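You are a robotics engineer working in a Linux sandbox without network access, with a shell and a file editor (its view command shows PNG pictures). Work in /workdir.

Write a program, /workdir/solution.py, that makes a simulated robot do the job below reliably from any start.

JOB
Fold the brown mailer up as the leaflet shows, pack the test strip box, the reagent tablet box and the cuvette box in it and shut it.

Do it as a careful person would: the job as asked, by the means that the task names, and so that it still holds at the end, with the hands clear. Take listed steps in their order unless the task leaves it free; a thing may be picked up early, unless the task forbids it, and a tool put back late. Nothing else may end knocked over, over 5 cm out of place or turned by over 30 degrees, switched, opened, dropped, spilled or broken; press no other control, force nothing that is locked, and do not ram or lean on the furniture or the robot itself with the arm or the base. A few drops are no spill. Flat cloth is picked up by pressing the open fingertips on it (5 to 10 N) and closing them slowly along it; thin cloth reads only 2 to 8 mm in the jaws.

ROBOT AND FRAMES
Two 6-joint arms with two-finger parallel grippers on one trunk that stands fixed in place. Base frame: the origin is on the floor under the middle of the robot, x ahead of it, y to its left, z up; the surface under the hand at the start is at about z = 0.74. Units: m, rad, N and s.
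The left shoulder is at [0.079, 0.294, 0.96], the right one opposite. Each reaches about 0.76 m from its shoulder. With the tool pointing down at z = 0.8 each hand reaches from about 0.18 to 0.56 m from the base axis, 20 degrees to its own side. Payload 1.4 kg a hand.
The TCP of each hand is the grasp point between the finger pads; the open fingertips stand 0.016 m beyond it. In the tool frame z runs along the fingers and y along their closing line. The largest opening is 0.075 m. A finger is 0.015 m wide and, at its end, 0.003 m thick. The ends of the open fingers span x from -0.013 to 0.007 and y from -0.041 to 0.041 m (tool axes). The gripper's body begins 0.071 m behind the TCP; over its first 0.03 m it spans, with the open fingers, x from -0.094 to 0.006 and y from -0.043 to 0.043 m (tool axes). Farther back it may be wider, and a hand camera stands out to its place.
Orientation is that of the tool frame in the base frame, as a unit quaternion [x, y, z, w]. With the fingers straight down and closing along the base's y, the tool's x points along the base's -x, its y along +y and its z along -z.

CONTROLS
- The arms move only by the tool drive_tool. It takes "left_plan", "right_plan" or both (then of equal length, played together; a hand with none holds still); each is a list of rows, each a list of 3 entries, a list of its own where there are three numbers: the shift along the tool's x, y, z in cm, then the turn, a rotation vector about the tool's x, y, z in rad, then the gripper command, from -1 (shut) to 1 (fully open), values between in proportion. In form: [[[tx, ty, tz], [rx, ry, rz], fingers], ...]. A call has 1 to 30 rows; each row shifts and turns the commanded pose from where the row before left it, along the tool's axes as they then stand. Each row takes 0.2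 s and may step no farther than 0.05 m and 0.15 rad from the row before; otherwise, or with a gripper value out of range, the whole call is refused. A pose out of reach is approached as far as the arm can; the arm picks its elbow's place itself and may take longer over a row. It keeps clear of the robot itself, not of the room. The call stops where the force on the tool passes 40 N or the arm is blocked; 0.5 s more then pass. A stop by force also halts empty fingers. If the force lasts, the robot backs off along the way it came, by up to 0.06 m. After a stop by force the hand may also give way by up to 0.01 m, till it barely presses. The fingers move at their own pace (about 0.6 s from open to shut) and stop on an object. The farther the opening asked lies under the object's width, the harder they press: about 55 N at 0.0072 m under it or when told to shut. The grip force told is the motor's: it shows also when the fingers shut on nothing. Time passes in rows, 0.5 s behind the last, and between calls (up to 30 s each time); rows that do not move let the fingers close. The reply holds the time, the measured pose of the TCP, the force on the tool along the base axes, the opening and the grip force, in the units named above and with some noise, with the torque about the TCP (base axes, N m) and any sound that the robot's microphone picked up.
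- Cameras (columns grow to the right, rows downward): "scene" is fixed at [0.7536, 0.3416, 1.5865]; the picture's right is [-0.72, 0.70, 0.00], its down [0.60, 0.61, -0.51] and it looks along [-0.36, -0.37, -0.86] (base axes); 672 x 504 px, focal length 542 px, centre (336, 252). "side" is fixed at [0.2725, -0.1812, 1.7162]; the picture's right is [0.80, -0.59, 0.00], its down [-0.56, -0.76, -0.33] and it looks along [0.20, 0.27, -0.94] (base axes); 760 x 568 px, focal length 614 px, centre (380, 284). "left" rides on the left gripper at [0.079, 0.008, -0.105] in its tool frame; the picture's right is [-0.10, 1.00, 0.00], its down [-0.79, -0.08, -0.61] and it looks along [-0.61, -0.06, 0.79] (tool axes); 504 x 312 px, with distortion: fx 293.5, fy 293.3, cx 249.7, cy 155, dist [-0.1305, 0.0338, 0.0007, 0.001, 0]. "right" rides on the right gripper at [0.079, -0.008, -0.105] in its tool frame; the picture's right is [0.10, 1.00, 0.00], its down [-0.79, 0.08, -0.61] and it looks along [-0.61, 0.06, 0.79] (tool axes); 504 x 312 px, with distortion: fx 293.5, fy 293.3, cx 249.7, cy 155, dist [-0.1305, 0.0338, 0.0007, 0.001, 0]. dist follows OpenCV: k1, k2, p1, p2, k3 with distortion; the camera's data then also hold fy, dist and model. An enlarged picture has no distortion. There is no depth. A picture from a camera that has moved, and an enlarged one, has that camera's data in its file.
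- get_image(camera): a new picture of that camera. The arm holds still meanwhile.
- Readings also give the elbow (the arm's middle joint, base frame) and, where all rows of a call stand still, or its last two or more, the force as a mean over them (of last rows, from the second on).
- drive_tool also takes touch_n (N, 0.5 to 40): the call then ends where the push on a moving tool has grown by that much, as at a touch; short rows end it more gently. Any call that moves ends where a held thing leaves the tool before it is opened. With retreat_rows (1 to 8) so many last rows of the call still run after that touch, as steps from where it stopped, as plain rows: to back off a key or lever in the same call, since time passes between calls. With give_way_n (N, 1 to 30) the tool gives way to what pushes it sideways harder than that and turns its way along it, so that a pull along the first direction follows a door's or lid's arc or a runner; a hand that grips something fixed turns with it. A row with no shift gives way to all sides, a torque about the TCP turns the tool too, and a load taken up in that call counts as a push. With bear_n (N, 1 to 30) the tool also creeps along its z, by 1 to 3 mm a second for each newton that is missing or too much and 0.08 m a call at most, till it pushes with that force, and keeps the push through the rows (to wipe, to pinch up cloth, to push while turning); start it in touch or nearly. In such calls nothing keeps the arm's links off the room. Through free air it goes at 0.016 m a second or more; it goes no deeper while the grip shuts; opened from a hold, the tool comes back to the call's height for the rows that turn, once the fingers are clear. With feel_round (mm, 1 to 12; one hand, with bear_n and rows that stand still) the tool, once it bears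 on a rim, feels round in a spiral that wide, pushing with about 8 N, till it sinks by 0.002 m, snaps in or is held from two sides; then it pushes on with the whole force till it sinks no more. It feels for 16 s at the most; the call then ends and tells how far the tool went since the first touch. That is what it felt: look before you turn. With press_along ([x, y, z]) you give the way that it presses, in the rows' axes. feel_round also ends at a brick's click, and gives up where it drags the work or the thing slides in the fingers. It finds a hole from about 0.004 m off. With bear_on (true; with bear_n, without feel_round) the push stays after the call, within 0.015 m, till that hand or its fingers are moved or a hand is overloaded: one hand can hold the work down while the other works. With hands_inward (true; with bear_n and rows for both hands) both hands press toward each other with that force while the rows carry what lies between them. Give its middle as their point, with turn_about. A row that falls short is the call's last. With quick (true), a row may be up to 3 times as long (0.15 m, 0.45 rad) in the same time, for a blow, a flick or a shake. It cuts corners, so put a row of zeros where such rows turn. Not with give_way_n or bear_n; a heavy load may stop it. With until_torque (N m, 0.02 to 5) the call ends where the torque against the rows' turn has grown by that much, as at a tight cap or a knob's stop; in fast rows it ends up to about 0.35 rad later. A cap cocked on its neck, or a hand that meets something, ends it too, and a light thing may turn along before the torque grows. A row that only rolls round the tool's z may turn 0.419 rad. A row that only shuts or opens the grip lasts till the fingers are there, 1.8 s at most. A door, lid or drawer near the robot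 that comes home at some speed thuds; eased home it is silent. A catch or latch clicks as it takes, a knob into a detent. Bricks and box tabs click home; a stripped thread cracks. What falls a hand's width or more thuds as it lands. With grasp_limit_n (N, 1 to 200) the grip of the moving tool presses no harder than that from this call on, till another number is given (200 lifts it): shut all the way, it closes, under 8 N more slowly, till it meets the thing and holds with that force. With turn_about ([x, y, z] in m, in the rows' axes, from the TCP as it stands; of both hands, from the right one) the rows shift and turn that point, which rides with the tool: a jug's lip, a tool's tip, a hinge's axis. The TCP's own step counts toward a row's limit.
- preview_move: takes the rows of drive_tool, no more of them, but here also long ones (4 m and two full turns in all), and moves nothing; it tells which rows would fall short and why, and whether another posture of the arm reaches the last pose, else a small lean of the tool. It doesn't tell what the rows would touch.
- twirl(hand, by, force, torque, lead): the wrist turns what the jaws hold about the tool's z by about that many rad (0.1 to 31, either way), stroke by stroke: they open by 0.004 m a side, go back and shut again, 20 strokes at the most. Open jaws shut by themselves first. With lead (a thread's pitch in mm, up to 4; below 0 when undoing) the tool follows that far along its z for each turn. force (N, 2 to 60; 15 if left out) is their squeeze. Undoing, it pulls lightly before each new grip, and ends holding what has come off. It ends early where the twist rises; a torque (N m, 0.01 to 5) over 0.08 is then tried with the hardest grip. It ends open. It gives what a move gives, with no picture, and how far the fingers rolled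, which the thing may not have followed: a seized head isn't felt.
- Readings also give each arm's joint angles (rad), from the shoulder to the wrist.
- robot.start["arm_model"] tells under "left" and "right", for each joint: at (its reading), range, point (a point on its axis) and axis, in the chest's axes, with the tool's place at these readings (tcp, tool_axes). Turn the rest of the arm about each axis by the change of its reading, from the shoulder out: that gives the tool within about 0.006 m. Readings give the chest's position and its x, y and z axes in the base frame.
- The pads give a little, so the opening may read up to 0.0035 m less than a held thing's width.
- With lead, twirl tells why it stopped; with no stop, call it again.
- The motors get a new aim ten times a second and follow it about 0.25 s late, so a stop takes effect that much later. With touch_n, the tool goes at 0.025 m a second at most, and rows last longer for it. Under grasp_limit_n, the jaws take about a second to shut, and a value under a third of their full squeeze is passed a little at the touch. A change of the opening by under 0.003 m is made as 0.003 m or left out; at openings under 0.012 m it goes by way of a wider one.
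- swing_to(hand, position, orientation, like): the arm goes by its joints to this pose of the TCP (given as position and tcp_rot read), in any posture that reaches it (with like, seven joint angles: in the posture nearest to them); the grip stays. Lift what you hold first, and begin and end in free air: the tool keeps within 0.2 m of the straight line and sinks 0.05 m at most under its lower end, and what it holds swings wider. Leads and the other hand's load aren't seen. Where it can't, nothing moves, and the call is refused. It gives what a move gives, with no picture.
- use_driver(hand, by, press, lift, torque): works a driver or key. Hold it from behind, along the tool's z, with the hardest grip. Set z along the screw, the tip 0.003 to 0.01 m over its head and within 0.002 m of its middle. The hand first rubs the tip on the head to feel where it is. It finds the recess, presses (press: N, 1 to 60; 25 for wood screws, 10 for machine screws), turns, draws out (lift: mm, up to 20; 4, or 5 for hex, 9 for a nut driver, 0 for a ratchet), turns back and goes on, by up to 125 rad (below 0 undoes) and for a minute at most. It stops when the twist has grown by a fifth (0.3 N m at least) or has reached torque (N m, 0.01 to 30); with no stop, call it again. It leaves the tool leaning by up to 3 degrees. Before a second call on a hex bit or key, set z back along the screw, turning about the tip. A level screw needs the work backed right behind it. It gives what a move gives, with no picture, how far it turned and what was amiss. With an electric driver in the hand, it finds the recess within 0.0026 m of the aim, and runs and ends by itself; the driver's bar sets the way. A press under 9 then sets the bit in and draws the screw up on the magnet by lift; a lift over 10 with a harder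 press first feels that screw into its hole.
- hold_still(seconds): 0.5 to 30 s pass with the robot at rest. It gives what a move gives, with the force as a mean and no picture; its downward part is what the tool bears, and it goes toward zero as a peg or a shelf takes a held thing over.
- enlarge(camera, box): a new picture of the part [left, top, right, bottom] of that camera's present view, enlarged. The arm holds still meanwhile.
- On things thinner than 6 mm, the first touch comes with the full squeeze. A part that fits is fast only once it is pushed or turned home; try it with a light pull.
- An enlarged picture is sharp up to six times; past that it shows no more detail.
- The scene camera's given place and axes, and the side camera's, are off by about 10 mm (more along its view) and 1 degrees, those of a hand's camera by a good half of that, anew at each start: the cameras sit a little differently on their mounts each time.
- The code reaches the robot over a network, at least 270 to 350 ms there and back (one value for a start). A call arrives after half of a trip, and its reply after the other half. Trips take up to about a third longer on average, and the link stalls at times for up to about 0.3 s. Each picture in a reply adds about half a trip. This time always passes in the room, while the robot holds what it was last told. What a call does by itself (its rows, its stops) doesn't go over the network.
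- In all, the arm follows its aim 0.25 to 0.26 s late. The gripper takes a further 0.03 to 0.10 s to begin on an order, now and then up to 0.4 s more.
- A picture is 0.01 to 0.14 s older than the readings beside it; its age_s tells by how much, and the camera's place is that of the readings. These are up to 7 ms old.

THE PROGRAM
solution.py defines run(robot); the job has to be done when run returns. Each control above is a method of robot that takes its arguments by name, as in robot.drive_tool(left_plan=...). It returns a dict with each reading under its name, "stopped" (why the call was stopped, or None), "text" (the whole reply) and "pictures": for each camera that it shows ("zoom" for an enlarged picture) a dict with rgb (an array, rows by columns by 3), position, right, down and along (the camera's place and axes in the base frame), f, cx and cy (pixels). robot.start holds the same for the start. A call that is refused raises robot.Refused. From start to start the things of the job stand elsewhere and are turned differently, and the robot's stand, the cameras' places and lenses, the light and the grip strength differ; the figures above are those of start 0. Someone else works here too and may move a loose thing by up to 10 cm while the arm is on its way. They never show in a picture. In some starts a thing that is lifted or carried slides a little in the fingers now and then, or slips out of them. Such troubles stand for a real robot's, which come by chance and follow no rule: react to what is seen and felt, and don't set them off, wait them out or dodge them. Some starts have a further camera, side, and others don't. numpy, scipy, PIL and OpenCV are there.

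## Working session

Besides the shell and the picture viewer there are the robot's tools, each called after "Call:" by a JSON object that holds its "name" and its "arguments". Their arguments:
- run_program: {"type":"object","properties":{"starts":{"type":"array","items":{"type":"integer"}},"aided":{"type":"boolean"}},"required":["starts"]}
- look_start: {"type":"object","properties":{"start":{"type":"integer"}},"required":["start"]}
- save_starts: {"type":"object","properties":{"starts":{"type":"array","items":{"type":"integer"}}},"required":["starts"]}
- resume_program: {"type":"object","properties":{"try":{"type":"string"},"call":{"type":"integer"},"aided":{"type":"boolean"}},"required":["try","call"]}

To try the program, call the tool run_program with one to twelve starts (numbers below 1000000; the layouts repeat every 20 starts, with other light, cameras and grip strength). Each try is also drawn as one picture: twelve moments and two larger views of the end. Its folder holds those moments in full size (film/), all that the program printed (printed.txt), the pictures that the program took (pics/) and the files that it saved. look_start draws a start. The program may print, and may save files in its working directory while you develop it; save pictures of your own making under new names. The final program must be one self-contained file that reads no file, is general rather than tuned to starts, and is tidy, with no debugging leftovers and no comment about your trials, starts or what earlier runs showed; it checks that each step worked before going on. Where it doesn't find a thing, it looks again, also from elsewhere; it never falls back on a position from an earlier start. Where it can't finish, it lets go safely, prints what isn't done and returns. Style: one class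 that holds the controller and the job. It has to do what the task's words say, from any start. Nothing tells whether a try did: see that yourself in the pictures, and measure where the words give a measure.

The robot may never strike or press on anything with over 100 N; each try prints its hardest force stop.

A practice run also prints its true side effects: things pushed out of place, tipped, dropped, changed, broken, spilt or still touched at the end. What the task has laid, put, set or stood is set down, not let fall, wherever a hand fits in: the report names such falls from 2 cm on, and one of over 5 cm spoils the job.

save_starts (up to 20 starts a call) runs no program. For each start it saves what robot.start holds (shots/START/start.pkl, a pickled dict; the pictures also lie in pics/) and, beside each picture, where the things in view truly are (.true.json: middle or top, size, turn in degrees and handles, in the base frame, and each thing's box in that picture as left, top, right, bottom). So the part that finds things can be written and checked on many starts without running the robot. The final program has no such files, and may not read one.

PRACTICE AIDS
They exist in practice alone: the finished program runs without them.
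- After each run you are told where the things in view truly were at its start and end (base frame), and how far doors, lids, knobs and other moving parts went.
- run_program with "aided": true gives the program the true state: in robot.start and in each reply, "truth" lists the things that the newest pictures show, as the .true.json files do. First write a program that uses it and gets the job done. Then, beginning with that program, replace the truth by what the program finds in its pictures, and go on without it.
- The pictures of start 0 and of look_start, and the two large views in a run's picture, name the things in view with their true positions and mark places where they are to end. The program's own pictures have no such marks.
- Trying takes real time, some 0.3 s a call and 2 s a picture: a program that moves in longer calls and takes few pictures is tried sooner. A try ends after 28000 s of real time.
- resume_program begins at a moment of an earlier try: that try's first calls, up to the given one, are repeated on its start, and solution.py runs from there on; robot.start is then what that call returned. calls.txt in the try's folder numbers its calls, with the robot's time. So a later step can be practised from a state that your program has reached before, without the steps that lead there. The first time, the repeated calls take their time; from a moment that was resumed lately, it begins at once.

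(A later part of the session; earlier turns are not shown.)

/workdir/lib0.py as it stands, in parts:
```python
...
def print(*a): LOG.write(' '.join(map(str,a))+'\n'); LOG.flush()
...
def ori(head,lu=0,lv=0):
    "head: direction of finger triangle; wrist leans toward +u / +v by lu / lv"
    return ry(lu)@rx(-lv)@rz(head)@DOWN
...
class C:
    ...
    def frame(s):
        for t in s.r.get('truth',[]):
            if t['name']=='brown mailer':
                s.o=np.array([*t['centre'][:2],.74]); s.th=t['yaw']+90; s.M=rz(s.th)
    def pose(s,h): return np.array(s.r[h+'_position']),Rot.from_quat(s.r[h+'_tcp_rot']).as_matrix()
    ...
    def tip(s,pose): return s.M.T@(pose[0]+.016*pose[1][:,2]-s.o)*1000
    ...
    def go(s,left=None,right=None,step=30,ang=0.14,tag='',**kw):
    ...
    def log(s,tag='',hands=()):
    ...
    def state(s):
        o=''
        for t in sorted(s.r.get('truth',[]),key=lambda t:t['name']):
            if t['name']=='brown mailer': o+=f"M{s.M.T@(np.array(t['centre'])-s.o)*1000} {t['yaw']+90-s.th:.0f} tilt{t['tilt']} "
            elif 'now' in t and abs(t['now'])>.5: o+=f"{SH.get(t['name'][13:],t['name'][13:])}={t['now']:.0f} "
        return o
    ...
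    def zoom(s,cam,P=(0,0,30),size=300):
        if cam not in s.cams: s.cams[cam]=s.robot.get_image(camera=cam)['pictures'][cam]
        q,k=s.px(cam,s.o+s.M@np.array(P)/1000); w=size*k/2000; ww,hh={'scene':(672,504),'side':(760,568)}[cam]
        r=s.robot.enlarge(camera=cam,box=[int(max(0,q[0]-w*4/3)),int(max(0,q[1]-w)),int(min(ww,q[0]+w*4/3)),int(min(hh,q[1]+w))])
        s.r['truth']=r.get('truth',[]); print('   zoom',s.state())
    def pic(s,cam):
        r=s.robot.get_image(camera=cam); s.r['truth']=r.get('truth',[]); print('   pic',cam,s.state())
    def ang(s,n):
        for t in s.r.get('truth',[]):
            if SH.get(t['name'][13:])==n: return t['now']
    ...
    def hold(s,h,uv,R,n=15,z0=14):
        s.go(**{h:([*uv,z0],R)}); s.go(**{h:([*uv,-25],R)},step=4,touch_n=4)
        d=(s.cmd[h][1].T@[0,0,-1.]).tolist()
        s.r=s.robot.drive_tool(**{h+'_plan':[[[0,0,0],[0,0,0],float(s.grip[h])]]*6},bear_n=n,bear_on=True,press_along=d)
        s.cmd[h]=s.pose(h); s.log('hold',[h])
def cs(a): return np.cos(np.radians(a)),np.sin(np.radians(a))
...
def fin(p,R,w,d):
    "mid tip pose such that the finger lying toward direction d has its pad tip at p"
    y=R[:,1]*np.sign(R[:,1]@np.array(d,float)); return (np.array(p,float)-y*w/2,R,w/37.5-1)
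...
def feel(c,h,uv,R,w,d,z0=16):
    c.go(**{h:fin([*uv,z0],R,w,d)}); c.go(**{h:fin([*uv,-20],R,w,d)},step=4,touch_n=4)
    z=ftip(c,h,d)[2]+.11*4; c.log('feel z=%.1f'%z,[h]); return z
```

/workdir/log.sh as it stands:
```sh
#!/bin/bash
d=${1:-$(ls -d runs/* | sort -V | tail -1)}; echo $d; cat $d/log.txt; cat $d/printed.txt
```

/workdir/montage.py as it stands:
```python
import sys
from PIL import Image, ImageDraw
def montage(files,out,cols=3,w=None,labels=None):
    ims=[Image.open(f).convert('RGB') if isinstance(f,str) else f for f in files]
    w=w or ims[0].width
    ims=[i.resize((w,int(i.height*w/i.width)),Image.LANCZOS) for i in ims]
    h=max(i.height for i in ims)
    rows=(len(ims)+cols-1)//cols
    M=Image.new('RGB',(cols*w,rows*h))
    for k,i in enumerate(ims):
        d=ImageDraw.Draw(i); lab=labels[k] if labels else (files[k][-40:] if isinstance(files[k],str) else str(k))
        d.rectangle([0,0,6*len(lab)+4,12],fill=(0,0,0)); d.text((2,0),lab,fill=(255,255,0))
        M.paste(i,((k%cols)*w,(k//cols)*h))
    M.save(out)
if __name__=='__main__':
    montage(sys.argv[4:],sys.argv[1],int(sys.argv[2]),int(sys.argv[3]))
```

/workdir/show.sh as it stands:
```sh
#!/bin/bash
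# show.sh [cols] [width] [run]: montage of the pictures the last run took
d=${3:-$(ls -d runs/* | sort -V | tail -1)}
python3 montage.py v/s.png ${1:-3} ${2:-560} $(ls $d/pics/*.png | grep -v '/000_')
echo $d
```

```bash
cd /workdir && cat lib0.py > solution.py && cat >> solution.py <<'EOF'
def run(robot):
    c=C(robot)
    RR=ori(60,10,-25); R=ori(-90,-15,0); V=30; D=[-1,0,0]; w=25
    c.go(right=([30,V,40],RR,-1),left=fin([-124,V,60],R,w,D))
    c.hold('right',[30,V],RR,20)
    z=feel(c,'left',[-124,V],R,w,D)
    c.go(left=fin([-124,V,z+.8],R,w,D),tag='up')
    c.go(left=fin([-108,V,z+.8],R,w,D),step=4,tag='in')
    def P(a,r): return fin([-54-r*cs(a)[0],V,z+.8+r*cs(a)[1]],R,w,D)
    c.go(left=[P(a,54) for a in range(5,31,5)],step=6,tag='30')
    c.go(left=[P(a,54-max(0,a-50)*.3) for a in range(35,81,5)],step=6,tag='80')
    c.pic('left');c.pic('scene')
    # pinch
    def Q(a,r,g): return ([-54-r*cs(a)[0],V,z+1.5+r*cs(a)[1]],ori(-90,a-90,0),g)
    c.go(left=Q(78,30,w/37.5-1),step=6,tag='down')
    c.go(left=Q(78,30,-1),tag='pinch')
    c.go(right=([30,-150,100],RR,-1),tag='off')
    for a in (90,100,110,120):
        c.go(left=Q(a,28,-1),ang=.07,tag='rot%d'%a)
        c.go(left=Q(a-12,28,-1),ang=.07,tag='back')
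        c.go(left=Q(a-12,28,-.3),tag='open')
        c.r=robot.hold_still(seconds=1); c.log('still')
        c.go(left=Q(a-12,28,-1),tag='pinch')
    c.go(left=Q(a-12,28,-.3),tag='open')
    c.go(left=Q(a-12,120,-.3),tag='out')
    c.zoom('scene',(0,0,30),300)
    c.r=robot.hold_still(seconds=20); c.log('still')
    print('real',time.time()-T0)
EOF
```

```text
(no output)
```

Call:
{"name": "run_program", "arguments": {"starts": [16], "aided": true}}

```text
start 16: the program ran to its end; ended at 78 s after 39 calls; force stops 0; side effects: none; picture: runs/012_start16/film.png
truly, at the start (base frame, m): brown mailer middle [0.356, 0.009, 0.741], turned -85.0 degrees; test strip box middle [0.516, 0.378, 0.748], turned 173.0 degrees; brown mailer inside top [0.36, 0.01, 0.743], turned -85.0 degrees; reagent tablet box middle [0.301, 0.296, 0.749], turned -110.0 degrees; cuvette box middle [0.278, -0.244, 0.748], turned -64.0 degrees; brown mailer right outer wall middle [0.367, -0.119, 0.741], turned to -0.0 degrees (shut 90.0, open 0.0); brown mailer right front ear middle [0.284, -0.117, 0.741], turned to -0.0 degrees (shut 90.0, open 0.0); brown mailer right wall top middle [0.371, -0.153, 0.741], turned to 0.0 degrees (shut 90.0, open 0.0); brown mailer left inner wall middle [0.338, 0.204, 0.741], turned to 0.0 degrees (shut 90.0, open 0.0); brown mailer right inner wall middle [0.374, -0.186, 0.741], turned to 0.0 degrees (shut 90.0, open 0.0); brown mailer front wall middle [0.272, 0.002, 0.741], turned to 0.0 degrees (shut 90.0, open 0.0); brown mailer right back ear middle [0.449, -0.102, 0.741], turned to 0.0 degrees (shut 90.0, open 0.0); brown mailer left wall top middle [0.341, 0.171, 0.741], turned to 0.0 degrees (shut 90.0, open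 0.0); brown mailer back wall middle [0.44, 0.017, 0.741], turned to -0.0 degrees (shut 90.0, open 0.0); brown mailer left outer wall middle [0.344, 0.138, 0.741], turned to -0.0 degrees (shut 90.0, open 0.0); brown mailer left back ear middle [0.428, 0.135, 0.741], turned to 0.0 degrees (shut 90.0, open 0.0)
truly, at the end (base frame, m): brown mailer middle [0.354, 0.001, 0.742], turned -85.0 degrees; test strip box middle [0.516, 0.378, 0.748], turned 173.0 degrees; brown mailer inside top [0.358, 0.001, 0.743], turned -85.0 degrees; reagent tablet box middle [0.301, 0.296, 0.749], turned -110.0 degrees; cuvette box middle [0.278, -0.244, 0.748], turned -64.0 degrees; brown mailer right wall top middle [0.369, -0.162, 0.742], turned to 0.0 degrees (shut 90.0, open 0.0); brown mailer right outer wall middle [0.366, -0.128, 0.742], turned to 0.0 degrees (shut 90.0, open 0.0); brown mailer right inner wall middle [0.372, -0.195, 0.742], turned to 0.0 degrees (shut 90.0, open 0.0); brown mailer right back ear middle [0.448, -0.11, 0.742], turned to 0.0 degrees (shut 90.0, open 0.0); brown mailer front wall middle [0.27, -0.007, 0.742], turned to 1.0 degrees (shut 90.0, open 0.0); brown mailer right front ear middle [0.282, -0.125, 0.742], turned to 0.0 degrees (shut 90.0, open 0.0); brown mailer left outer wall middle [0.342, 0.129, 0.742], turned to 0.0 degrees (shut 90.0, open 0.0); brown mailer back wall middle [0.438, 0.009, 0.742], turned to 0.0 degrees (shut 90.0, open 0.0); brown mailer left front ear middle [0.26, 0.111, 0.742], turned to 0.0 degrees (shut 90.0, open 0.0); brown mailer right lid wing middle [0.531, -0.093, 0.742], turned to -0.0 degrees (shut 90.0, open 0.0); brown mailer left back ear middle [0.425, 0.127, 0.742], turned to 0.0 degrees (shut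 90.0, open 0.0)
truly, parts that move: brown mailer right outer wall turns from 90 (shut) to 0 (open) degrees: -0 at the start, -0 to -0 on the way, 0 at the end; brown mailer right front ear turns from 90 (shut) to 0 (open) degrees: -0 at the start, -0 to -0 on the way, 0 at the end; brown mailer right wall top turns from 90 (shut) to 0 (open) degrees: 0 at the start, 0 to 0 on the way, 0 at the end; brown mailer left inner wall turns from 90 (shut) to 0 (open) degrees: 0 at the start, 0 to 0 on the way, 0 at the end; brown mailer right inner wall turns from 90 (shut) to 0 (open) degrees: 0 at the start, 0 to 0 on the way, 0 at the end; brown mailer front wall turns from 90 (shut) to 0 (open) degrees: 0 at the start, 0 to 1 on the way, 1 at the end; brown mailer right back ear turns from 90 (shut) to 0 (open) degrees: 0 at the start, 0 to 0 on the way, 0 at the end; brown mailer left wall top turns from 90 (shut) to 0 (open) degrees: 0 at the start, 0 to 0 on the way, -0 at the end
```

```bash
cd /workdir && ./log.sh; ./show.sh 3 560
```

```text
runs/012_start16
 t2.9 | l [-110.7   32.5   64.9] e[1.2 2.5 1.7] F[ 1.3 -2.9 -0.8] g24.9 | r [30.5 30.  39.8] e[ 0.5 -0.  -0.2] F[0.5 0.1 0.7] g0.0 left hand out of reach, approached as far as the arm can: row 11 (row 11: the arm would meet the robot's body;
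       M[0. 0. 1.] 0 tilt0 
hold t7.2 | r [27.8 30.1  4.6] e[0. 0. 0.] F[ 3.2 -3.8 19.3] g0.0
feel z=2.5 t10.5 | l [-111.5   30.8    5.4] e[0.4 0.8 0. ] F[-0.1 -2.7  1. ] g24.9 stopped in row 6 (left hand): the force on the tool changed by as much as was asked; the commanded pose now li
up t11.5 | l [-111.3   30.8    5.6] e[ 0.6  0.8 -1. ] F[ 0.5 -2.2 -1.2] g24.9
in t13.1 | l [-104.2   31.1    4.9] e[-8.2  1.1 -1.7] F[-4.9  1.9  1.4] g25.2
30 t15.1 | l [-90.4  29.7  31.6] e[-1.7 -0.3 -2. ] F[ 0.4  0.4 -1. ] g24.9
       M[0. 0. 1.] 0 tilt0 F=1 
80 t18.0 | l [-49.1  30.7  50.7] e[ 0.6  0.7 -0.2] F[-1.4  1.8  0.3] g24.9
   pic left M[0. 0. 1.] 0 tilt0 F=1 
   pic scene M[0. 0. 1.] 0 tilt0 F=1 
down t20.5 | l [-59.4  30.3  34.1] e[0.9 0.3 0.7] F[1.  0.6 1.8] g24.9
pinch t21.7 | l [-59.7  30.2  33.8] e[0.6 0.2 0.4] F[0.5 0.9 1.3] g0.0
off t24.0 | r [  30.5 -148.5   84.8] e[  0.5   1.5 -15.2] F[ 5.9  1.9 -1.2] g0.0
       M[-2.7 -7.8  2. ] 0 tilt0 F=1 
rot90 t25.4 | l [-53.8  30.1  32.2] e[0.2 0.1 0.2] F[-1.2  2.5  1.2] g0.0
back t26.8 | l [-59.7  30.4  31.5] e[0.1 0.4 0.1] F[ 2.8 -4.3 -2. ] g0.0
open t28.1 | l [-59.9  30.3  31.3] e[-0.1  0.3 -0.2] F[-0.5  2.8 -0.7] g26.1
still t29.9
pinch t31.2 | l [-59.9  30.2  31.3] e[-0.   0.2 -0.2] F[-0.6  0.4  0.6] g0.0
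rot100 t33.3 | l [-48.5  30.5  32.2] e[0.7 0.5 0.6] F[-4.1  3.8  0.7] g0.0
back t34.7 | l [-55.9  29.9  31.9] e[-0.9 -0.1 -0.1] F[ 2.5 -3.1 -2. ] g0.0
open t36.0 | l [-55.1  30.7  31.9] e[-0.1  0.7 -0.1] F[-1.3  0.5 -1.3] g26.1
still t37.8
pinch t39.0 | l [-55.2  30.   32.4] e[-0.2 -0.   0.4] F[-0.7  1.2  0.2] g0.0
rot110 t41.1 | l [-45.6  29.8  31.5] e[-1.2 -0.2  1.1] F[-2.6  2.1  1.1] g0.0 left hand out of reach, approached as far as the arm can: row 6 (row 6: the arm would meet the other arm; shor
back t42.3 | l [-51.   29.7  30.3] e[-0.9 -0.3 -1.5] F[ 2.3 -2.4 -0.9] g0.0
open t43.5 | l [-50.6  30.1  31.6] e[-0.5  0.1 -0.2] F[-1.6  2.7  0.8] g26.1
still t45.4
pinch t46.8 | l [-50.7  29.7  31.6] e[-0.6 -0.3 -0.2] F[-0.3  0.3  0.5] g0.0
rot120 t48.2 | l [-47.   30.9  30.7] e[-7.   0.9  2.4] F[-2.6  1.8  0.1] g0.0 left hand out of reach, approached as far as the arm can: row 3 (row 3: the arm would meet the other arm; shor
back t49.3 | l [-46.9  30.9  30.7] e[-1.5  0.9  0. ] F[-2.4  2.2  0.9] g0.0
open t50.5 | l [-47.1  30.4  30.2] e[-1.7  0.4 -0.5] F[-2.5  2.3  1.2] g26.1
still t52.4
pinch t53.6 | l [-47.2  30.4  30.4] e[-1.8  0.4 -0.2] F[-2.6  2.7  1.1] g0.0
open t54.8 | l [-48.   31.3  29.8] e[-2.6  1.3 -0.8] F[ 1.4 -1.7 -0.3] g26.1
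out t56.5 | l [-22.9  30.  117.5] e[-6.   0.  -0.6] F[ 0.4 -0.4 -2.9] g26.1
   zoom M[-2.7 -7.8  2. ] 0 tilt0 F=1 
still t77.7
real 166.70240259170532
runs/012_start16
```

```bash
cd /workdir && ls runs/012_start16/film; python3 montage.py v/s.png 3 640 runs/012_start16/pics/0[01][1-9]*left.png runs/012_start16/pics/0[01][1-9]*scene.png $(ls runs/012_start16/film/* | sed -n '2,5p')
```

```text
00_0s.png
01_5s.png
02_10s.png
03_18s.png
04_19s.png
05_24s.png
06_36s.png
07_41s.png
08_47s.png
09_52s.png
10_78s.png
11_78s.png
```

View /workdir/v/s.png

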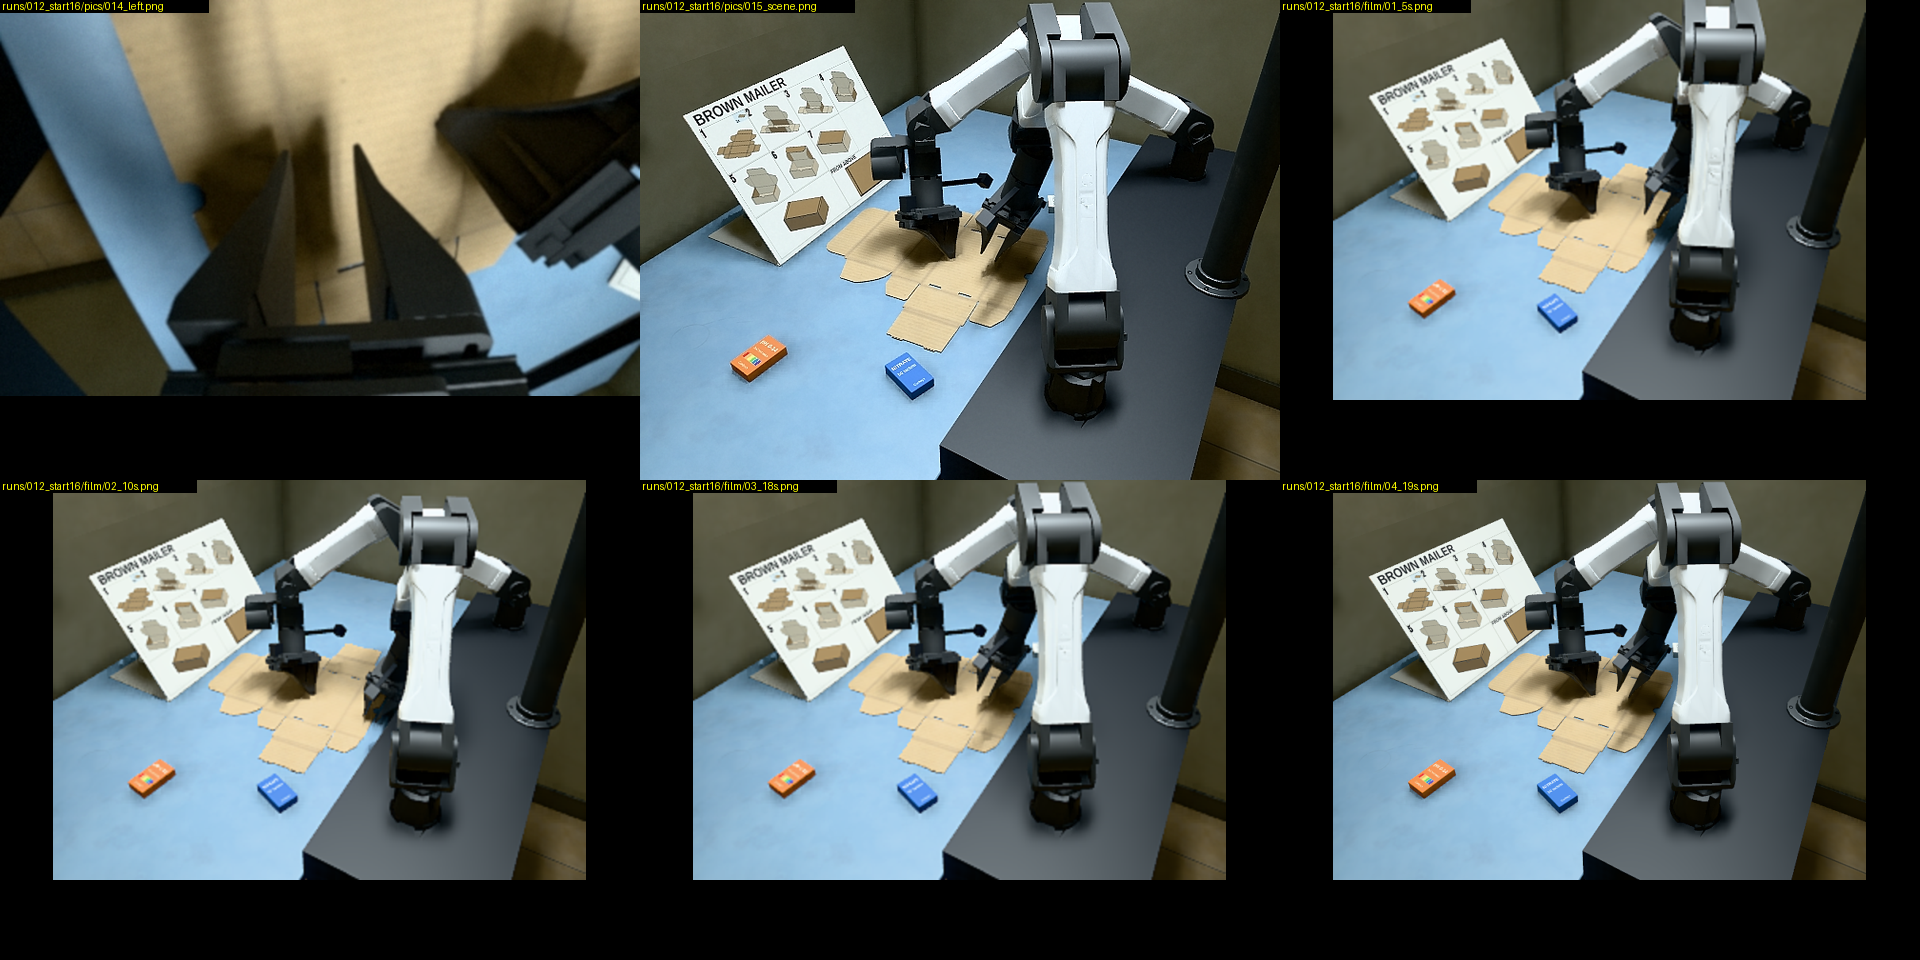

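```bash
cd /workdir && python3 - <<'EOF'
s=open('lib0.py').read()
s+='''
def unhold(c,h,z=40):
    c.cmd[h]=c.pose(h); p=c.tip(c.cmd[h]); R=c.M.T@c.cmd[h][1]
    c.go(**{h:([p[0],p[1],z],R)}); c.cmd[h]=c.pose(h)
'''
open('lib0.py','w').write(s)
EOF
cat lib0.py > solution.py && cat >> solution.py <<'EOF'
def run(robot):
    c=C(robot)
    RR=ori(60,10,-25); R=ori(-90,-15,0); V=30; D=[-1,0,0]; w=25
    c.go(right=([30,V,40],RR,-1),left=[fin([-100,V,60],R,w,D)])
    c.hold('right',[30,V],RR,30)
    for d in (12,18,24):
        c.frame()
        c.go(left=fin([-122,V,30],R,w,D))
        z=feel(c,'left',[-122,V],R,w,D)
        c.go(left=fin([-122,V,z+.5],R,w,D))
        c.go(left=fin([-114.5+d,V,z+.5],R,w,D),step=4,tag='in%d'%d)
        def P(a,r): return fin([-54-r*cs(a)[0]+d*(1-a/70),V,z+.5+r*cs(a)[1]],R,w,D)
        for a in (5,10,15,20,30,45):
            c.go(left=P(a,60.5),step=4,tag=str(a))
            if a>9 and c.ang('F')<3: break
        else: break
        c.go(left=fin([-105,V,30],R,w,D))
    else: return
    def P(a,r): return fin([-54-r*cs(a)[0],V,z+.8+r*cs(a)[1]],R,w,D)
    c.go(left=[P(a,54-max(0,a-50)*.3) for a in range(50,81,5)],step=6,tag='80')
    c.pic('left');c.pic('scene')
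    # pinch
    def Q(a,r,g): return ([-54-r*cs(a)[0],V,z+1.5+r*cs(a)[1]],ori(-90,a-90,0),g)
    c.go(left=Q(78,30,w/37.5-1),step=6,tag='down')
    c.go(left=Q(78,30,-1),tag='pinch')
    unhold(c,'right')
    c.go(right=([0,-280,150],RR,-1),tag='off')
    for a in (90,100,110,120):
        c.go(left=Q(a,28,-1),ang=.07,tag='rot%d'%a)
        c.go(left=Q(a-12,28,-1),ang=.07,tag='back')
        c.go(left=Q(a-12,28,-.3),tag='open')
        c.go(left=Q(a-12,28,-1))
    c.go(left=Q(a-12,28,-.3),tag='open')
    c.go(left=Q(a-12,120,-.3),tag='out')
    c.zoom('scene',(0,0,30),300)
    c.r=robot.hold_still(seconds=20); c.log('still')
    print('real',time.time()-T0)
EOF
```

```text
(no output)
```

Call:
{"name": "run_program", "arguments": {"starts": [16], "aided": true}}

```text
start 16: the program ran to its end; ended at 44 s after 31 calls; force stops 0; side effects: kit box is still touched; picture: runs/013_start16/film.png
truly, at the start (base frame, m): brown mailer middle [0.356, 0.009, 0.741], turned -85.0 degrees; test strip box middle [0.516, 0.378, 0.748], turned 173.0 degrees; brown mailer inside top [0.36, 0.01, 0.743], turned -85.0 degrees; reagent tablet box middle [0.301, 0.296, 0.749], turned -110.0 degrees; cuvette box middle [0.278, -0.244, 0.748], turned -64.0 degrees; brown mailer right outer wall middle [0.367, -0.119, 0.741], turned to -0.0 degrees (shut 90.0, open 0.0); brown mailer right front ear middle [0.284, -0.117, 0.741], turned to -0.0 degrees (shut 90.0, open 0.0); brown mailer right wall top middle [0.371, -0.153, 0.741], turned to 0.0 degrees (shut 90.0, open 0.0); brown mailer left inner wall middle [0.338, 0.204, 0.741], turned to 0.0 degrees (shut 90.0, open 0.0); brown mailer right inner wall middle [0.374, -0.186, 0.741], turned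 to 0.0 degrees (shut 90.0, open 0.0); brown mailer front wall middle [0.272, 0.002, 0.741], turned to 0.0 degrees (shut 90.0, open 0.0); brown mailer right back ear middle [0.449, -0.102, 0.741], turned to 0.0 degrees (shut 90.0, open 0.0); brown mailer left wall top middle [0.341, 0.171, 0.741], turned to 0.0 degrees (shut 90.0, open 0.0); brown mailer back wall middle [0.44, 0.017, 0.741], turned to -0.0 degrees (shut 90.0, open 0.0); brown mailer left outer wall middle [0.344, 0.138, 0.741], turned to -0.0 degrees (shut 90.0, open 0.0); brown mailer left back ear middle [0.428, 0.135, 0.741], turned to 0.0 degrees (shut 90.0, open 0.0)
truly, at the end (base frame, m): brown mailer middle [0.355, 0.01, 0.741], turned -85.0 degrees; test strip box middle [0.516, 0.378, 0.748], turned 173.0 degrees; brown mailer inside top [0.359, 0.01, 0.743], turned -85.0 degrees; reagent tablet box middle [0.301, 0.296, 0.749], turned -110.0 degrees; cuvette box middle [0.278, -0.244, 0.748], turned -64.0 degrees; brown mailer back wall middle [0.44, 0.018, 0.741], turned to 0.0 degrees (shut 90.0, open 0.0); brown mailer front wall middle [0.271, 0.002, 0.741], turned to -0.0 degrees (shut 90.0, open 0.0); brown mailer left front ear middle [0.262, 0.121, 0.741], turned to 0.0 degrees (shut 90.0, open 0.0); brown mailer left back ear middle [0.427, 0.136, 0.742], turned to 0.0 degrees (shut 90.0, open 0.0); brown mailer lid middle [0.522, 0.025, 0.742], turned to -0.0 degrees (shut 90.0, open 0.0); brown mailer left outer wall middle [0.344, 0.139, 0.741], turned to 0.0 degrees (shut 90.0, open 0.0); brown mailer right back ear middle [0.449, -0.101, 0.742], turned to 0.0 degrees (shut 90.0, open 0.0); brown mailer right outer wall middle [0.367, -0.118, 0.742], turned to 0.0 degrees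 (shut 90.0, open 0.0); brown mailer right front ear middle [0.283, -0.116, 0.742], turned to 0.0 degrees (shut 90.0, open 0.0); brown mailer left wall top middle [0.341, 0.172, 0.742], turned to -0.0 degrees (shut 90.0, open 0.0); brown mailer left lid wing middle [0.513, 0.134, 0.742], turned to 0.0 degrees (shut 90.0, open 0.0)
truly, parts that move: brown mailer right outer wall turns from 90 (shut) to 0 (open) degrees: -0 at the start, -0 to -0 on the way, 0 at the end; brown mailer right front ear turns from 90 (shut) to 0 (open) degrees: -0 at the start, -0 to -0 on the way, 0 at the end; brown mailer right wall top turns from 90 (shut) to 0 (open) degrees: 0 at the start, 0 to 0 on the way, 0 at the end; brown mailer left inner wall turns from 90 (shut) to 0 (open) degrees: 0 at the start, 0 to 0 on the way, 0 at the end; brown mailer right inner wall turns from 90 (shut) to 0 (open) degrees: 0 at the start, 0 to 0 on the way, 0 at the end; brown mailer front wall turns from 90 (shut) to 0 (open) degrees: 0 at the start, 0 to 5.8 on the way, -0 at the end; brown mailer right back ear turns from 90 (shut) to 0 (open) degrees: 0 at the start, 0 to 0 on the way, 0 at the end; brown mailer left wall top turns from 90 (shut) to 0 (open) degrees: 0 at the start, 0 to 0 on the way, -0 at the end
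```

```bash
cd /workdir && ./log.sh; ./show.sh 3 560
```

```text
runs/013_start16
hold t7.5 | r [26.7 29.1  2. ] e[0. 0. 0.] F[ 3.  -5.8 27.9] g0.0
       M[0. 0. 1.] 0 tilt0 
feel z=2.6 t11.8 | l [-109.5   28.7    5.5] e[ 0.4 -1.3  0. ] F[ 0.5 -1.3  1.4] g24.9 stopped in row 6 (left hand): the force on the tool changed by as much as was asked; the commanded pose now li
in12 t14.7 | l [-103.7   29.9    4.4] e[-13.3  -0.1  -1.9] F[-6.9  1.3  5.3] g25.2
5 t15.9 | l [-103.4   29.7    6.8] e[-12.4  -0.3  -4.8] F[-3.9 -1.6 -2.3] g25.2
       M[0. 0. 1.] 0 tilt0 F=2 
10 t17.1 | l [-103.    29.6   11.6] e[-11.8  -0.4  -5.2] F[-3.9 -1.7 -4.3] g25.2
       M[0. 0. 1.] 0 tilt0 F=6 
15 t18.3 | l [-93.1  28.5  20.2] e[-2.1 -1.5 -1.8] F[-0.4  0.3 -0.9] g24.9
       M[0. 0. 1.] 0 tilt0 
feel z=2.7 t23.4 | l [-109.6   28.7    5.6] e[ 0.3 -1.3  0. ] F[-0.6 -2.   1.2] g24.9 stopped in row 6 (left hand): the force on the tool changed by as much as was asked; the commanded pose now li
       M[-0.9  1.1  1. ] 0 tilt0 
in18 t26.7 | l [-102.9   30.1    3.9] e[-18.5   0.1  -2.6] F[-8.5  0.4  5.4] g25.5
5 t27.9 | l [-103.    29.6    6.7] e[-17.5  -0.4  -5.1] F[-3.9 -4.  -3.8] g25.5
       M[-0.9  1.1  1. ] 0 tilt0 F=2 
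10 t29.1 | l [-103.1   29.5   10.8] e[-17.   -0.5  -6.2] F[-3.7  0.4 -3.5] g25.2
       M[-0.9  1.1  1. ] 0 tilt0 F=6 
15 t30.4 | l [-90.   30.4  20.3] e[-3.8  0.4 -1.8] F[-0.4  1.1 -1.3] g24.9
       M[-0.9  1.1  1. ] 0 tilt0 
feel z=2.5 t35.4 | l [-110.4   29.4    5.2] e[-0.5 -0.6 -0. ] F[ 0.9 -2.   1.8] g24.9 stopped in row 6 (left hand): the force on the tool changed by as much as was asked; the commanded pose now li
       M[0. 0. 1.] 0 tilt0 
in24 t38.9 | l [-101.4   30.3    3.5] e[-23.    0.3  -2.7] F[-9.8 -0.2  6.3] g25.5
5 t40.1 | l [-101.7   29.7    5.8] e[-21.7  -0.3  -5.7] F[-7.3 -1.5 -2.2] g25.5
       M[0. 0. 1.] 0 tilt0 F=1 
10 t41.4 | l [-101.8   29.8   10.3] e[-20.9  -0.2  -6.4] F[-5.6 -0.8 -2.3] g25.2
       M[0. 0. 1.] 0 tilt0 F=5 
15 t42.6 | l [-86.9  31.1  18.7] e[-5.4  1.1 -3.1] F[-0.1 -0.3 -1.3] g24.9
       M[0. 0. 1.] 0 tilt0 
runs/013_start16Traceback (most recent call last):
  File "/workdir/montage.py", line 16, in <module>
    montage(sys.argv[4:],sys.argv[1],int(sys.argv[2]),int(sys.argv[3]))
    ~~~~~~~^^^^^^^^^^^^^^^^^^^^^^^^^^^^^^^^^^^^^^^^^^^^^^^^^^^^^^^^^^^^
  File "/workdir/montage.py", line 7, in montage
    h=max(i.height for i in ims)
ValueError: max() iterable argument is empty
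```

```bash
cd /workdir && sed -i "s/{t\['now'\]:.0f} /{t['now']:.1f} /" lib0.py && cat lib0.py > solution.py && cat >> solution.py <<'EOF'
def run(robot):
    c=C(robot)
    RR=ori(60,10,-25); V=30; D=[-1,0,0]
    c.go(right=([30,V,40],RR,-1),left=[fin([-100,V,60],ori(-90,-15,0),25,D)])
    c.hold('right',[30,V],RR,30)
    for d,lean,w,st in ((16,15,25,16),(16,7,60,16),(16,7,60,5),(16,20,25,30)):
        R=ori(-90,-lean,0)
        c.frame()
        c.go(left=fin([-120,V,25],R,w,D))
        z=feel(c,'left',[-120,V],R,w,D,12)
        c.go(left=[fin([-120,V,z+.5],R,w,D),fin([-114.5+d,V,z+.5],R,w,D)],step=4,tag='in%d'%d)
        def P(a,r): return fin([-54-r*cs(a)[0]+d*(1-a/70),V,z+.5+r*cs(a)[1]],R,w,D)
        c.go(left=[P(a,60.5) for a in ((15,30,45) if st<20 else (25,45))],step=st+1,tag='45')
        if c.ang('F')>25: break
        c.go(left=fin([-105,V,40],R,w,D))
    else: return
    def P(a,r): return fin([-54-r*cs(a)[0],V,z+.8+r*cs(a)[1]],R,w,D)
    c.go(left=[P(a,54-max(0,a-50)*.3) for a in range(50,81,5)],step=6,tag='80')
    c.pic('left');c.pic('scene')
    # pinch
    def Q(a,r,g): return ([-54-r*cs(a)[0],V,z+1.5+r*cs(a)[1]],ori(-90,a-90,0),g)
    c.go(left=Q(78,30,25/37.5-1),step=6,tag='down')
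    c.go(left=Q(78,30,-1),tag='pinch')
    unhold(c,'right')
    c.go(right=([0,-280,150],RR,-1),tag='off')
    for a in (90,100,110,120):
        c.go(left=Q(a,28,-1),ang=.07,tag='rot%d'%a)
        c.go(left=Q(a-12,28,-1),ang=.07,tag='back')
        c.go(left=Q(a-12,28,-.3),tag='open')
        c.go(left=Q(a-12,28,-1))
    c.go(left=Q(a-12,28,-.3),tag='open')
    c.go(left=Q(a-12,120,-.3),tag='out')
    c.zoom('scene',(0,0,30),300)
    c.r=robot.hold_still(seconds=20); c.log('still')
    print('real',time.time()-T0)
EOF
```

```text
(no output)
```

Call:
{"name": "run_program", "arguments": {"starts": [16], "aided": true}}

```text
start 16: the program ran to its end; ended at 43 s after 28 calls; force stops 0; side effects: kit box is still touched; picture: runs/014_start16/film.png
truly, at the start (base frame, m): brown mailer middle [0.356, 0.009, 0.741], turned -85.0 degrees; test strip box middle [0.516, 0.378, 0.748], turned 173.0 degrees; brown mailer inside top [0.36, 0.01, 0.743], turned -85.0 degrees; reagent tablet box middle [0.301, 0.296, 0.749], turned -110.0 degrees; cuvette box middle [0.278, -0.244, 0.748], turned -64.0 degrees; brown mailer right outer wall middle [0.367, -0.119, 0.741], turned to -0.0 degrees (shut 90.0, open 0.0); brown mailer right front ear middle [0.284, -0.117, 0.741], turned to -0.0 degrees (shut 90.0, open 0.0); brown mailer right wall top middle [0.371, -0.153, 0.741], turned to 0.0 degrees (shut 90.0, open 0.0); brown mailer left inner wall middle [0.338, 0.204, 0.741], turned to 0.0 degrees (shut 90.0, open 0.0); brown mailer right inner wall middle [0.374, -0.186, 0.741], turned to 0.0 degrees (shut 90.0, open 0.0); brown mailer front wall middle [0.272, 0.002, 0.741], turned to 0.0 degrees (shut 90.0, open 0.0); brown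 mailer right back ear middle [0.449, -0.102, 0.741], turned to 0.0 degrees (shut 90.0, open 0.0); brown mailer left wall top middle [0.341, 0.171, 0.741], turned to 0.0 degrees (shut 90.0, open 0.0); brown mailer back wall middle [0.44, 0.017, 0.741], turned to -0.0 degrees (shut 90.0, open 0.0); brown mailer left outer wall middle [0.344, 0.138, 0.741], turned to -0.0 degrees (shut 90.0, open 0.0); brown mailer left back ear middle [0.428, 0.135, 0.741], turned to 0.0 degrees (shut 90.0, open 0.0)
truly, at the end (base frame, m): brown mailer middle [0.355, 0.01, 0.741], turned -85.0 degrees; test strip box middle [0.516, 0.378, 0.748], turned 173.0 degrees; brown mailer inside top [0.359, 0.01, 0.743], turned -85.0 degrees; reagent tablet box middle [0.301, 0.296, 0.749], turned -110.0 degrees; cuvette box middle [0.278, -0.244, 0.748], turned -64.0 degrees; brown mailer back wall middle [0.439, 0.018, 0.741], turned to 0.0 degrees (shut 90.0, open 0.0); brown mailer front wall middle [0.271, 0.002, 0.742], turned to 0.6 degrees (shut 90.0, open 0.0); brown mailer left front ear middle [0.262, 0.121, 0.742], turned to 0.0 degrees (shut 90.0, open 0.0); brown mailer left back ear middle [0.427, 0.136, 0.742], turned to 0.0 degrees (shut 90.0, open 0.0); brown mailer lid middle [0.522, 0.025, 0.742], turned to -0.0 degrees (shut 90.0, open 0.0); brown mailer left outer wall middle [0.343, 0.138, 0.741], turned to 0.0 degrees (shut 90.0, open 0.0); brown mailer right back ear middle [0.449, -0.101, 0.742], turned to 0.0 degrees (shut 90.0, open 0.0); brown mailer right outer wall middle [0.367, -0.118, 0.742], turned to 0.0 degrees (shut 90.0, open 0.0); brown mailer right front ear middle [0.283, -0.116, 0.742], turned to 0.0 degrees (shut 90.0, open 0.0); brown mailer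 left wall top middle [0.34, 0.172, 0.742], turned to -0.0 degrees (shut 90.0, open 0.0); brown mailer left lid wing middle [0.512, 0.134, 0.742], turned to 0.0 degrees (shut 90.0, open 0.0)
truly, parts that move: brown mailer right outer wall turns from 90 (shut) to 0 (open) degrees: -0 at the start, -0 to -0 on the way, 0 at the end; brown mailer right front ear turns from 90 (shut) to 0 (open) degrees: -0 at the start, -0 to -0 on the way, 0 at the end; brown mailer right wall top turns from 90 (shut) to 0 (open) degrees: 0 at the start, 0 to 0 on the way, 0 at the end; brown mailer left inner wall turns from 90 (shut) to 0 (open) degrees: 0 at the start, 0 to 0 on the way, 0 at the end; brown mailer right inner wall turns from 90 (shut) to 0 (open) degrees: 0 at the start, 0 to 0 on the way, 0 at the end; brown mailer front wall turns from 90 (shut) to 0 (open) degrees: 0 at the start, 0 to 0.9 on the way, 0.6 at the end; brown mailer right back ear turns from 90 (shut) to 0 (open) degrees: 0 at the start, 0 to 0 on the way, 0 at the end; brown mailer left wall top turns from 90 (shut) to 0 (open) degrees: 0 at the start, 0 to 0 on the way, -0 at the end
```

```bash
cd /workdir && ./log.sh
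```

```text
runs/014_start16
hold t7.2 | r [27.4 30.1  2.9] e[0. 0. 0.] F[ 2.8 -5.6 25.5] g0.0
       M[0. 0. 1.] 0 tilt0 
feel z=2.6 t11.3 | l [-108.6   28.8    5.3] e[-0.6 -1.2  0. ] F[-0.7 -1.4  1.6] g24.6 stopped in row 5 (left hand): the force on the tool changed by as much as was asked; the commanded pose now li
in16 t13.5 | l [-102.9   29.9    4.2] e[-16.5  -0.1  -2.1] F[-7.7  1.4  4. ] g25.2
45 t15.0 | l [-82.4  28.2  46.9] e[-3.4 -1.8 -2.2] F[-2.   3.   0.5] g24.9
feel z=2.4 t20.4 | l [-90.3  28.9   5.6] e[-0.1 -1.1  0. ] F[-0.1 -0.1  1.3] g59.7 stopped in row 5 (left hand): the force on the tool changed by as much as was asked; the commanded pose now li
in16 t22.6 | l [-85.2  30.2   5. ] e[-16.4   0.2  -1.5] F[-7.8  2.1  0.3] g60.3
       M[0.1 1.  1. ] 0 tilt0 F=0.9 
45 t24.0 | l [-66.7  29.   42.1] e[-5.4 -1.  -7.2] F[-0.3 -0.9 -1.5] g59.7 left hand out of reach, approached as far as the arm can: row 3 (row 3: the arm would meet the other arm; shor
       M[-0.9  1.1  1. ] 0 tilt0 
feel z=2.6 t28.9 | l [-89.1  30.4   5.8] e[1.1 0.4 0. ] F[ 1.  -1.4  2.4] g59.7 stopped in row 5 (left hand): the force on the tool changed by as much as was asked; the commanded pose now li
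       M[0. 0. 1.] 0 tilt0 
in16 t31.2 | l [-84.2  31.1   4.2] e[-15.4   1.1  -2.5] F[-8.5  0.9  1.8] g60.3
       M[0. 0. 1.] 0 tilt0 F=0.9 
45 t33.8 | l [-62.4  29.8  44.9] e[-1.1 -0.2 -4.6] F[-0.2  0.3 -0.6] g59.7 left hand out of reach, approached as far as the arm can: row 9 (row 9: the arm would meet the other arm; shor
       M[0. 0. 1.] 0 tilt0 
feel z=2.7 t38.9 | l [-106.6   31.4    6.6] e[1.6 1.4 0.1] F[ 0.2 -2.1  1.3] g24.9 stopped in row 5 (left hand): the force on the tool changed by as much as was asked; the commanded pose now li
in16 t41.1 | l [-102.4   32.7    4.7] e[-15.7   2.7  -2.7] F[-10.6   2.5  11.1] g25.5
45 t42.3 | l [-80.3  30.6  47.9] e[-1.   0.6 -2.3] F[-1.1  0.2 -2.5] g24.9
       M[0. 0. 1.] 0 tilt0 F=0.6 
```

```bash
cd /workdir && cat lib0.py > solution.py && cat >> solution.py <<'EOF'
def run(robot):
    c=C(robot)
    RR=ori(60,10,-25); V=30; D=[-1,0,0]
    c.go(right=([30,V,40],RR,-1),left=[fin([-100,V,60],ori(-90,-15,0),25,D)])
    c.hold('right',[30,V],RR,30)
    for d,lean,w in ((16,15,25),(40,20,25)):
        R=ori(-90,-lean,0)
        c.frame()
        c.go(left=fin([-120,V,25],R,w,D))
        z=feel(c,'left',[-120,V],R,w,D,12)
        c.go(left=[fin([-120,V,z+.5],R,w,D),fin([-114.5+d,V,z+.5],R,w,D)],step=4,tag='in%d'%d)
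        for k in (4,6,8,10,12,14,16,18,20,22,26,30,36):
            c.go(left=fin([-114.5+d,V,z+k],R,w,D),tag=str(k))
            if k==8: c.r=robot.hold_still(seconds=4); c.log('still',['left'])
            if k>8 and c.ang('F')<2: break
        else: break
        c.go(left=fin([-105,V,40],R,w,D))
    c.pic('left')
EOF
```

```text
(no output)
```

Call:
{"name": "run_program", "arguments": {"starts": [16], "aided": true}}

```text
start 16: the program ran to its end; ended at 44 s after 27 calls; force stops 0; side effects: kit box is still touched; picture: runs/015_start16/film.png
truly, at the start (base frame, m): brown mailer middle [0.356, 0.009, 0.741], turned -85.0 degrees; test strip box middle [0.516, 0.378, 0.748], turned 173.0 degrees; brown mailer inside top [0.36, 0.01, 0.743], turned -85.0 degrees; reagent tablet box middle [0.301, 0.296, 0.749], turned -110.0 degrees; cuvette box middle [0.278, -0.244, 0.748], turned -64.0 degrees; brown mailer right outer wall middle [0.367, -0.119, 0.741], turned to -0.0 degrees (shut 90.0, open 0.0); brown mailer right front ear middle [0.284, -0.117, 0.741], turned to -0.0 degrees (shut 90.0, open 0.0); brown mailer right wall top middle [0.371, -0.153, 0.741], turned to 0.0 degrees (shut 90.0, open 0.0); brown mailer left inner wall middle [0.338, 0.204, 0.741], turned to 0.0 degrees (shut 90.0, open 0.0); brown mailer right inner wall middle [0.374, -0.186, 0.741], turned to 0.0 degrees (shut 90.0, open 0.0); brown mailer front wall middle [0.272, 0.002, 0.741], turned to 0.0 degrees (shut 90.0, open 0.0); brown mailer right back ear middle [0.449, -0.102, 0.741], turned to 0.0 degrees (shut 90.0, open 0.0); brown mailer left wall top middle [0.341, 0.171, 0.741], turned to 0.0 degrees (shut 90.0, open 0.0);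 brown mailer back wall middle [0.44, 0.017, 0.741], turned to -0.0 degrees (shut 90.0, open 0.0); brown mailer left outer wall middle [0.344, 0.138, 0.741], turned to -0.0 degrees (shut 90.0, open 0.0); brown mailer left back ear middle [0.428, 0.135, 0.741], turned to 0.0 degrees (shut 90.0, open 0.0)
truly, at the end (base frame, m): brown mailer middle [0.356, 0.011, 0.741], turned -85.0 degrees; test strip box middle [0.516, 0.378, 0.748], turned 173.0 degrees; brown mailer inside top [0.36, 0.011, 0.743], turned -85.0 degrees; reagent tablet box middle [0.301, 0.296, 0.749], turned -110.0 degrees; cuvette box middle [0.278, -0.244, 0.748], turned -64.0 degrees; brown mailer back wall middle [0.441, 0.018, 0.741], turned to 0.0 degrees (shut 90.0, open 0.0); brown mailer front wall middle [0.272, 0.004, 0.741], turned to -0.0 degrees (shut 90.0, open 0.0); brown mailer left front ear middle [0.264, 0.122, 0.741], turned to 0.0 degrees (shut 90.0, open 0.0); brown mailer left back ear middle [0.429, 0.136, 0.742], turned to 0.0 degrees (shut 90.0, open 0.0); brown mailer lid middle [0.523, 0.024, 0.742], turned to -0.0 degrees (shut 90.0, open 0.0); brown mailer left outer wall middle [0.346, 0.139, 0.741], turned to 0.0 degrees (shut 90.0, open 0.0); brown mailer right back ear middle [0.449, -0.101, 0.742], turned to 0.0 degrees (shut 90.0, open 0.0); brown mailer right outer wall middle [0.367, -0.118, 0.742], turned to 0.0 degrees (shut 90.0, open 0.0); brown mailer right front ear middle [0.283, -0.114, 0.742], turned to 0.0 degrees (shut 90.0, open 0.0); brown mailer left wall top middle [0.343, 0.173, 0.742], turned to -0.0 degrees (shut 90.0, open 0.0); brown mailer left lid wing middle [0.514, 0.133, 0.742], turned to 0.0 degrees (shut 90.0, open 0.0)
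truly, parts that move: brown mailer right outer wall turns from 90 (shut) to 0 (open) degrees: -0 at the start, -0 to -0 on the way, 0 at the end; brown mailer right front ear turns from 90 (shut) to 0 (open) degrees: -0 at the start, -0 to -0 on the way, 0 at the end; brown mailer right wall top turns from 90 (shut) to 0 (open) degrees: 0 at the start, 0 to 0 on the way, 0 at the end; brown mailer left inner wall turns from 90 (shut) to 0 (open) degrees: 0 at the start, 0 to 0 on the way, 0 at the end; brown mailer right inner wall turns from 90 (shut) to 0 (open) degrees: 0 at the start, 0 to 0 on the way, 0 at the end; brown mailer front wall turns from 90 (shut) to 0 (open) degrees: 0 at the start, 0 to 5.9 on the way, -0 at the end; brown mailer right back ear turns from 90 (shut) to 0 (open) degrees: 0 at the start, 0 to 0 on the way, 0 at the end; brown mailer left wall top turns from 90 (shut) to 0 (open) degrees: 0 at the start, 0 to 0 on the way, -0 at the end
```

```bash
cd /workdir && ./log.sh
```

```text
runs/015_start16
hold t7.6 | r [26.7 29.3  1.9] e[0. 0. 0.] F[ 2.7 -6.4 26.9] g0.0
       M[0. 0. 1.] 0 tilt0 
feel z=2.4 t11.7 | l [-108.7   28.6    5.1] e[-0.8 -1.4 -0. ] F[-0.6  1.1  1.6] g24.9 stopped in row 5 (left hand): the force on the tool changed by as much as was asked; the commanded pose now li
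in16 t13.9 | l [-102.8   30.1    4.3] e[-16.4   0.1  -1.8] F[-7.5 -0.6  5.9] g25.2
4 t14.9 | l [-102.8   29.7    4.5] e[-16.4  -0.3  -5.1] F[-5.3 -0.8 -1. ] g25.2
6 t16.0 | l [-102.9   29.5    6.1] e[-16.5  -0.5  -5.5] F[-4.3 -0.3 -2.5] g25.2
       M[0. 0. 1.] 0 tilt0 F=1.2 
8 t17.0 | l [-102.7   29.4    8.1] e[-16.2  -0.6  -5.5] F[-5.9 -1.3 -3.4] g25.2
       M[0. 0. 1.] 0 tilt0 F=3.0 
still t21.9 | l [-102.6   29.6    8.2] e[-16.2  -0.4  -5.4] F[-5.  -1.3 -2.8] g25.2
       M[0.1 1.  1. ] 0 tilt0 F=3.1 
10 t22.9 | l [-102.8   29.6    9.8] e[-16.4  -0.4  -5.8] F[-4.  -0.8 -2.8] g25.2
       M[0.1 1.  1. ] 0 tilt0 F=4.7 
12 t23.9 | l [-102.9   29.8   11.4] e[-16.5  -0.2  -6.2] F[-3.3 -0.2 -2.4] g25.2
       M[0.1 1.  1. ] 0 tilt0 F=5.9 
14 t24.9 | l [-91.1  31.1  16.9] e[-4.7  1.1 -2.7] F[-0.9  0.2 -1.3] g24.9
       M[0.1 1.  1. ] 0 tilt0 
feel z=2.5 t29.8 | l [-108.8   29.7    6.3] e[-0.5 -0.3 -0. ] F[-0.4 -2.4  3. ] g24.9 stopped in row 5 (left hand): the force on the tool changed by as much as was asked; the commanded pose now li
       M[0. 0. 1.] 0 tilt0 
in40 t33.2 | l [-100.8   32.     3. ] e[-38.    2.   -4.3] F[-15.3  -2.2  16. ] g25.8
       M[-1.   0.1  1. ] 0 tilt0 
4 t34.3 | l [-100.6   31.9    3.7] e[-37.8   1.9  -7.1] F[-14.4  -2.1  10.1] g26.1
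6 t35.3 | l [-100.6   31.4    4.2] e[-37.9   1.4  -8.6] F[-13.4  -6.6   4.6] g26.1
       M[0. 0. 1.] 0 tilt0 
8 t36.4 | l [-100.1   31.8    4.6] e[-37.3   1.8 -10.2] F[-11.8  -3.1   0.1] g25.8
still t41.2 | l [-99.7  32.3   4.5] e[-37.    2.3 -10.3] F[-10.9  -2.2  -0.3] g25.8
       M[0.1 1.  1. ] 0 tilt0 
10 t42.2 | l [-99.7  32.2   5.5] e[-37.    2.2 -11.3] F[-11.3  -1.2  -1.7] g25.8
       M[0.1 1.  1. ] 0 tilt0 F=0.6 
   pic left M[0.1 1.  1. ] 0 tilt0 
```

```bash
cd /workdir && cat lib0.py > solution.py && cat >> solution.py <<'EOF'
def run(robot):
    c=C(robot)
    RR=ori(60,10,-25); V=30; D=[-1,0,0]
    c.go(right=([30,V,40],RR,-1),left=[fin([-100,V,60],ori(-90,-15,0),25,D)])
    c.hold('right',[30,V],RR,30)
    for d,lean,w in ((40,20,25),(30,8,50)):
        R=ori(-90,-lean,0)
        c.frame()
        c.go(left=fin([-120,V,25],R,w,D))
        z=feel(c,'left',[-120,V],R,w,D,12)
        c.go(left=[fin([-120,V,z+.5],R,w,D),fin([-114.5,V,z+1],R,w,D),fin([-114.5+d,V,z+1+d*.15],R,w,D)],step=4,tag='in%d'%d)
        top=0
        for k in (10,13,16,19,22,25,28,32,36,42,50):
            c.go(left=fin([-114.5+d,V,z+k],R,w,D),tag=str(k))
            top=max(top,c.ang('F'))
            if c.ang('F')<top-1 or (k>20 and top<2): break
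        else: break
        c.go(left=fin([-105,V,40],R,w,D))
    c.pic('left')
EOF
```

```text
(no output)
```

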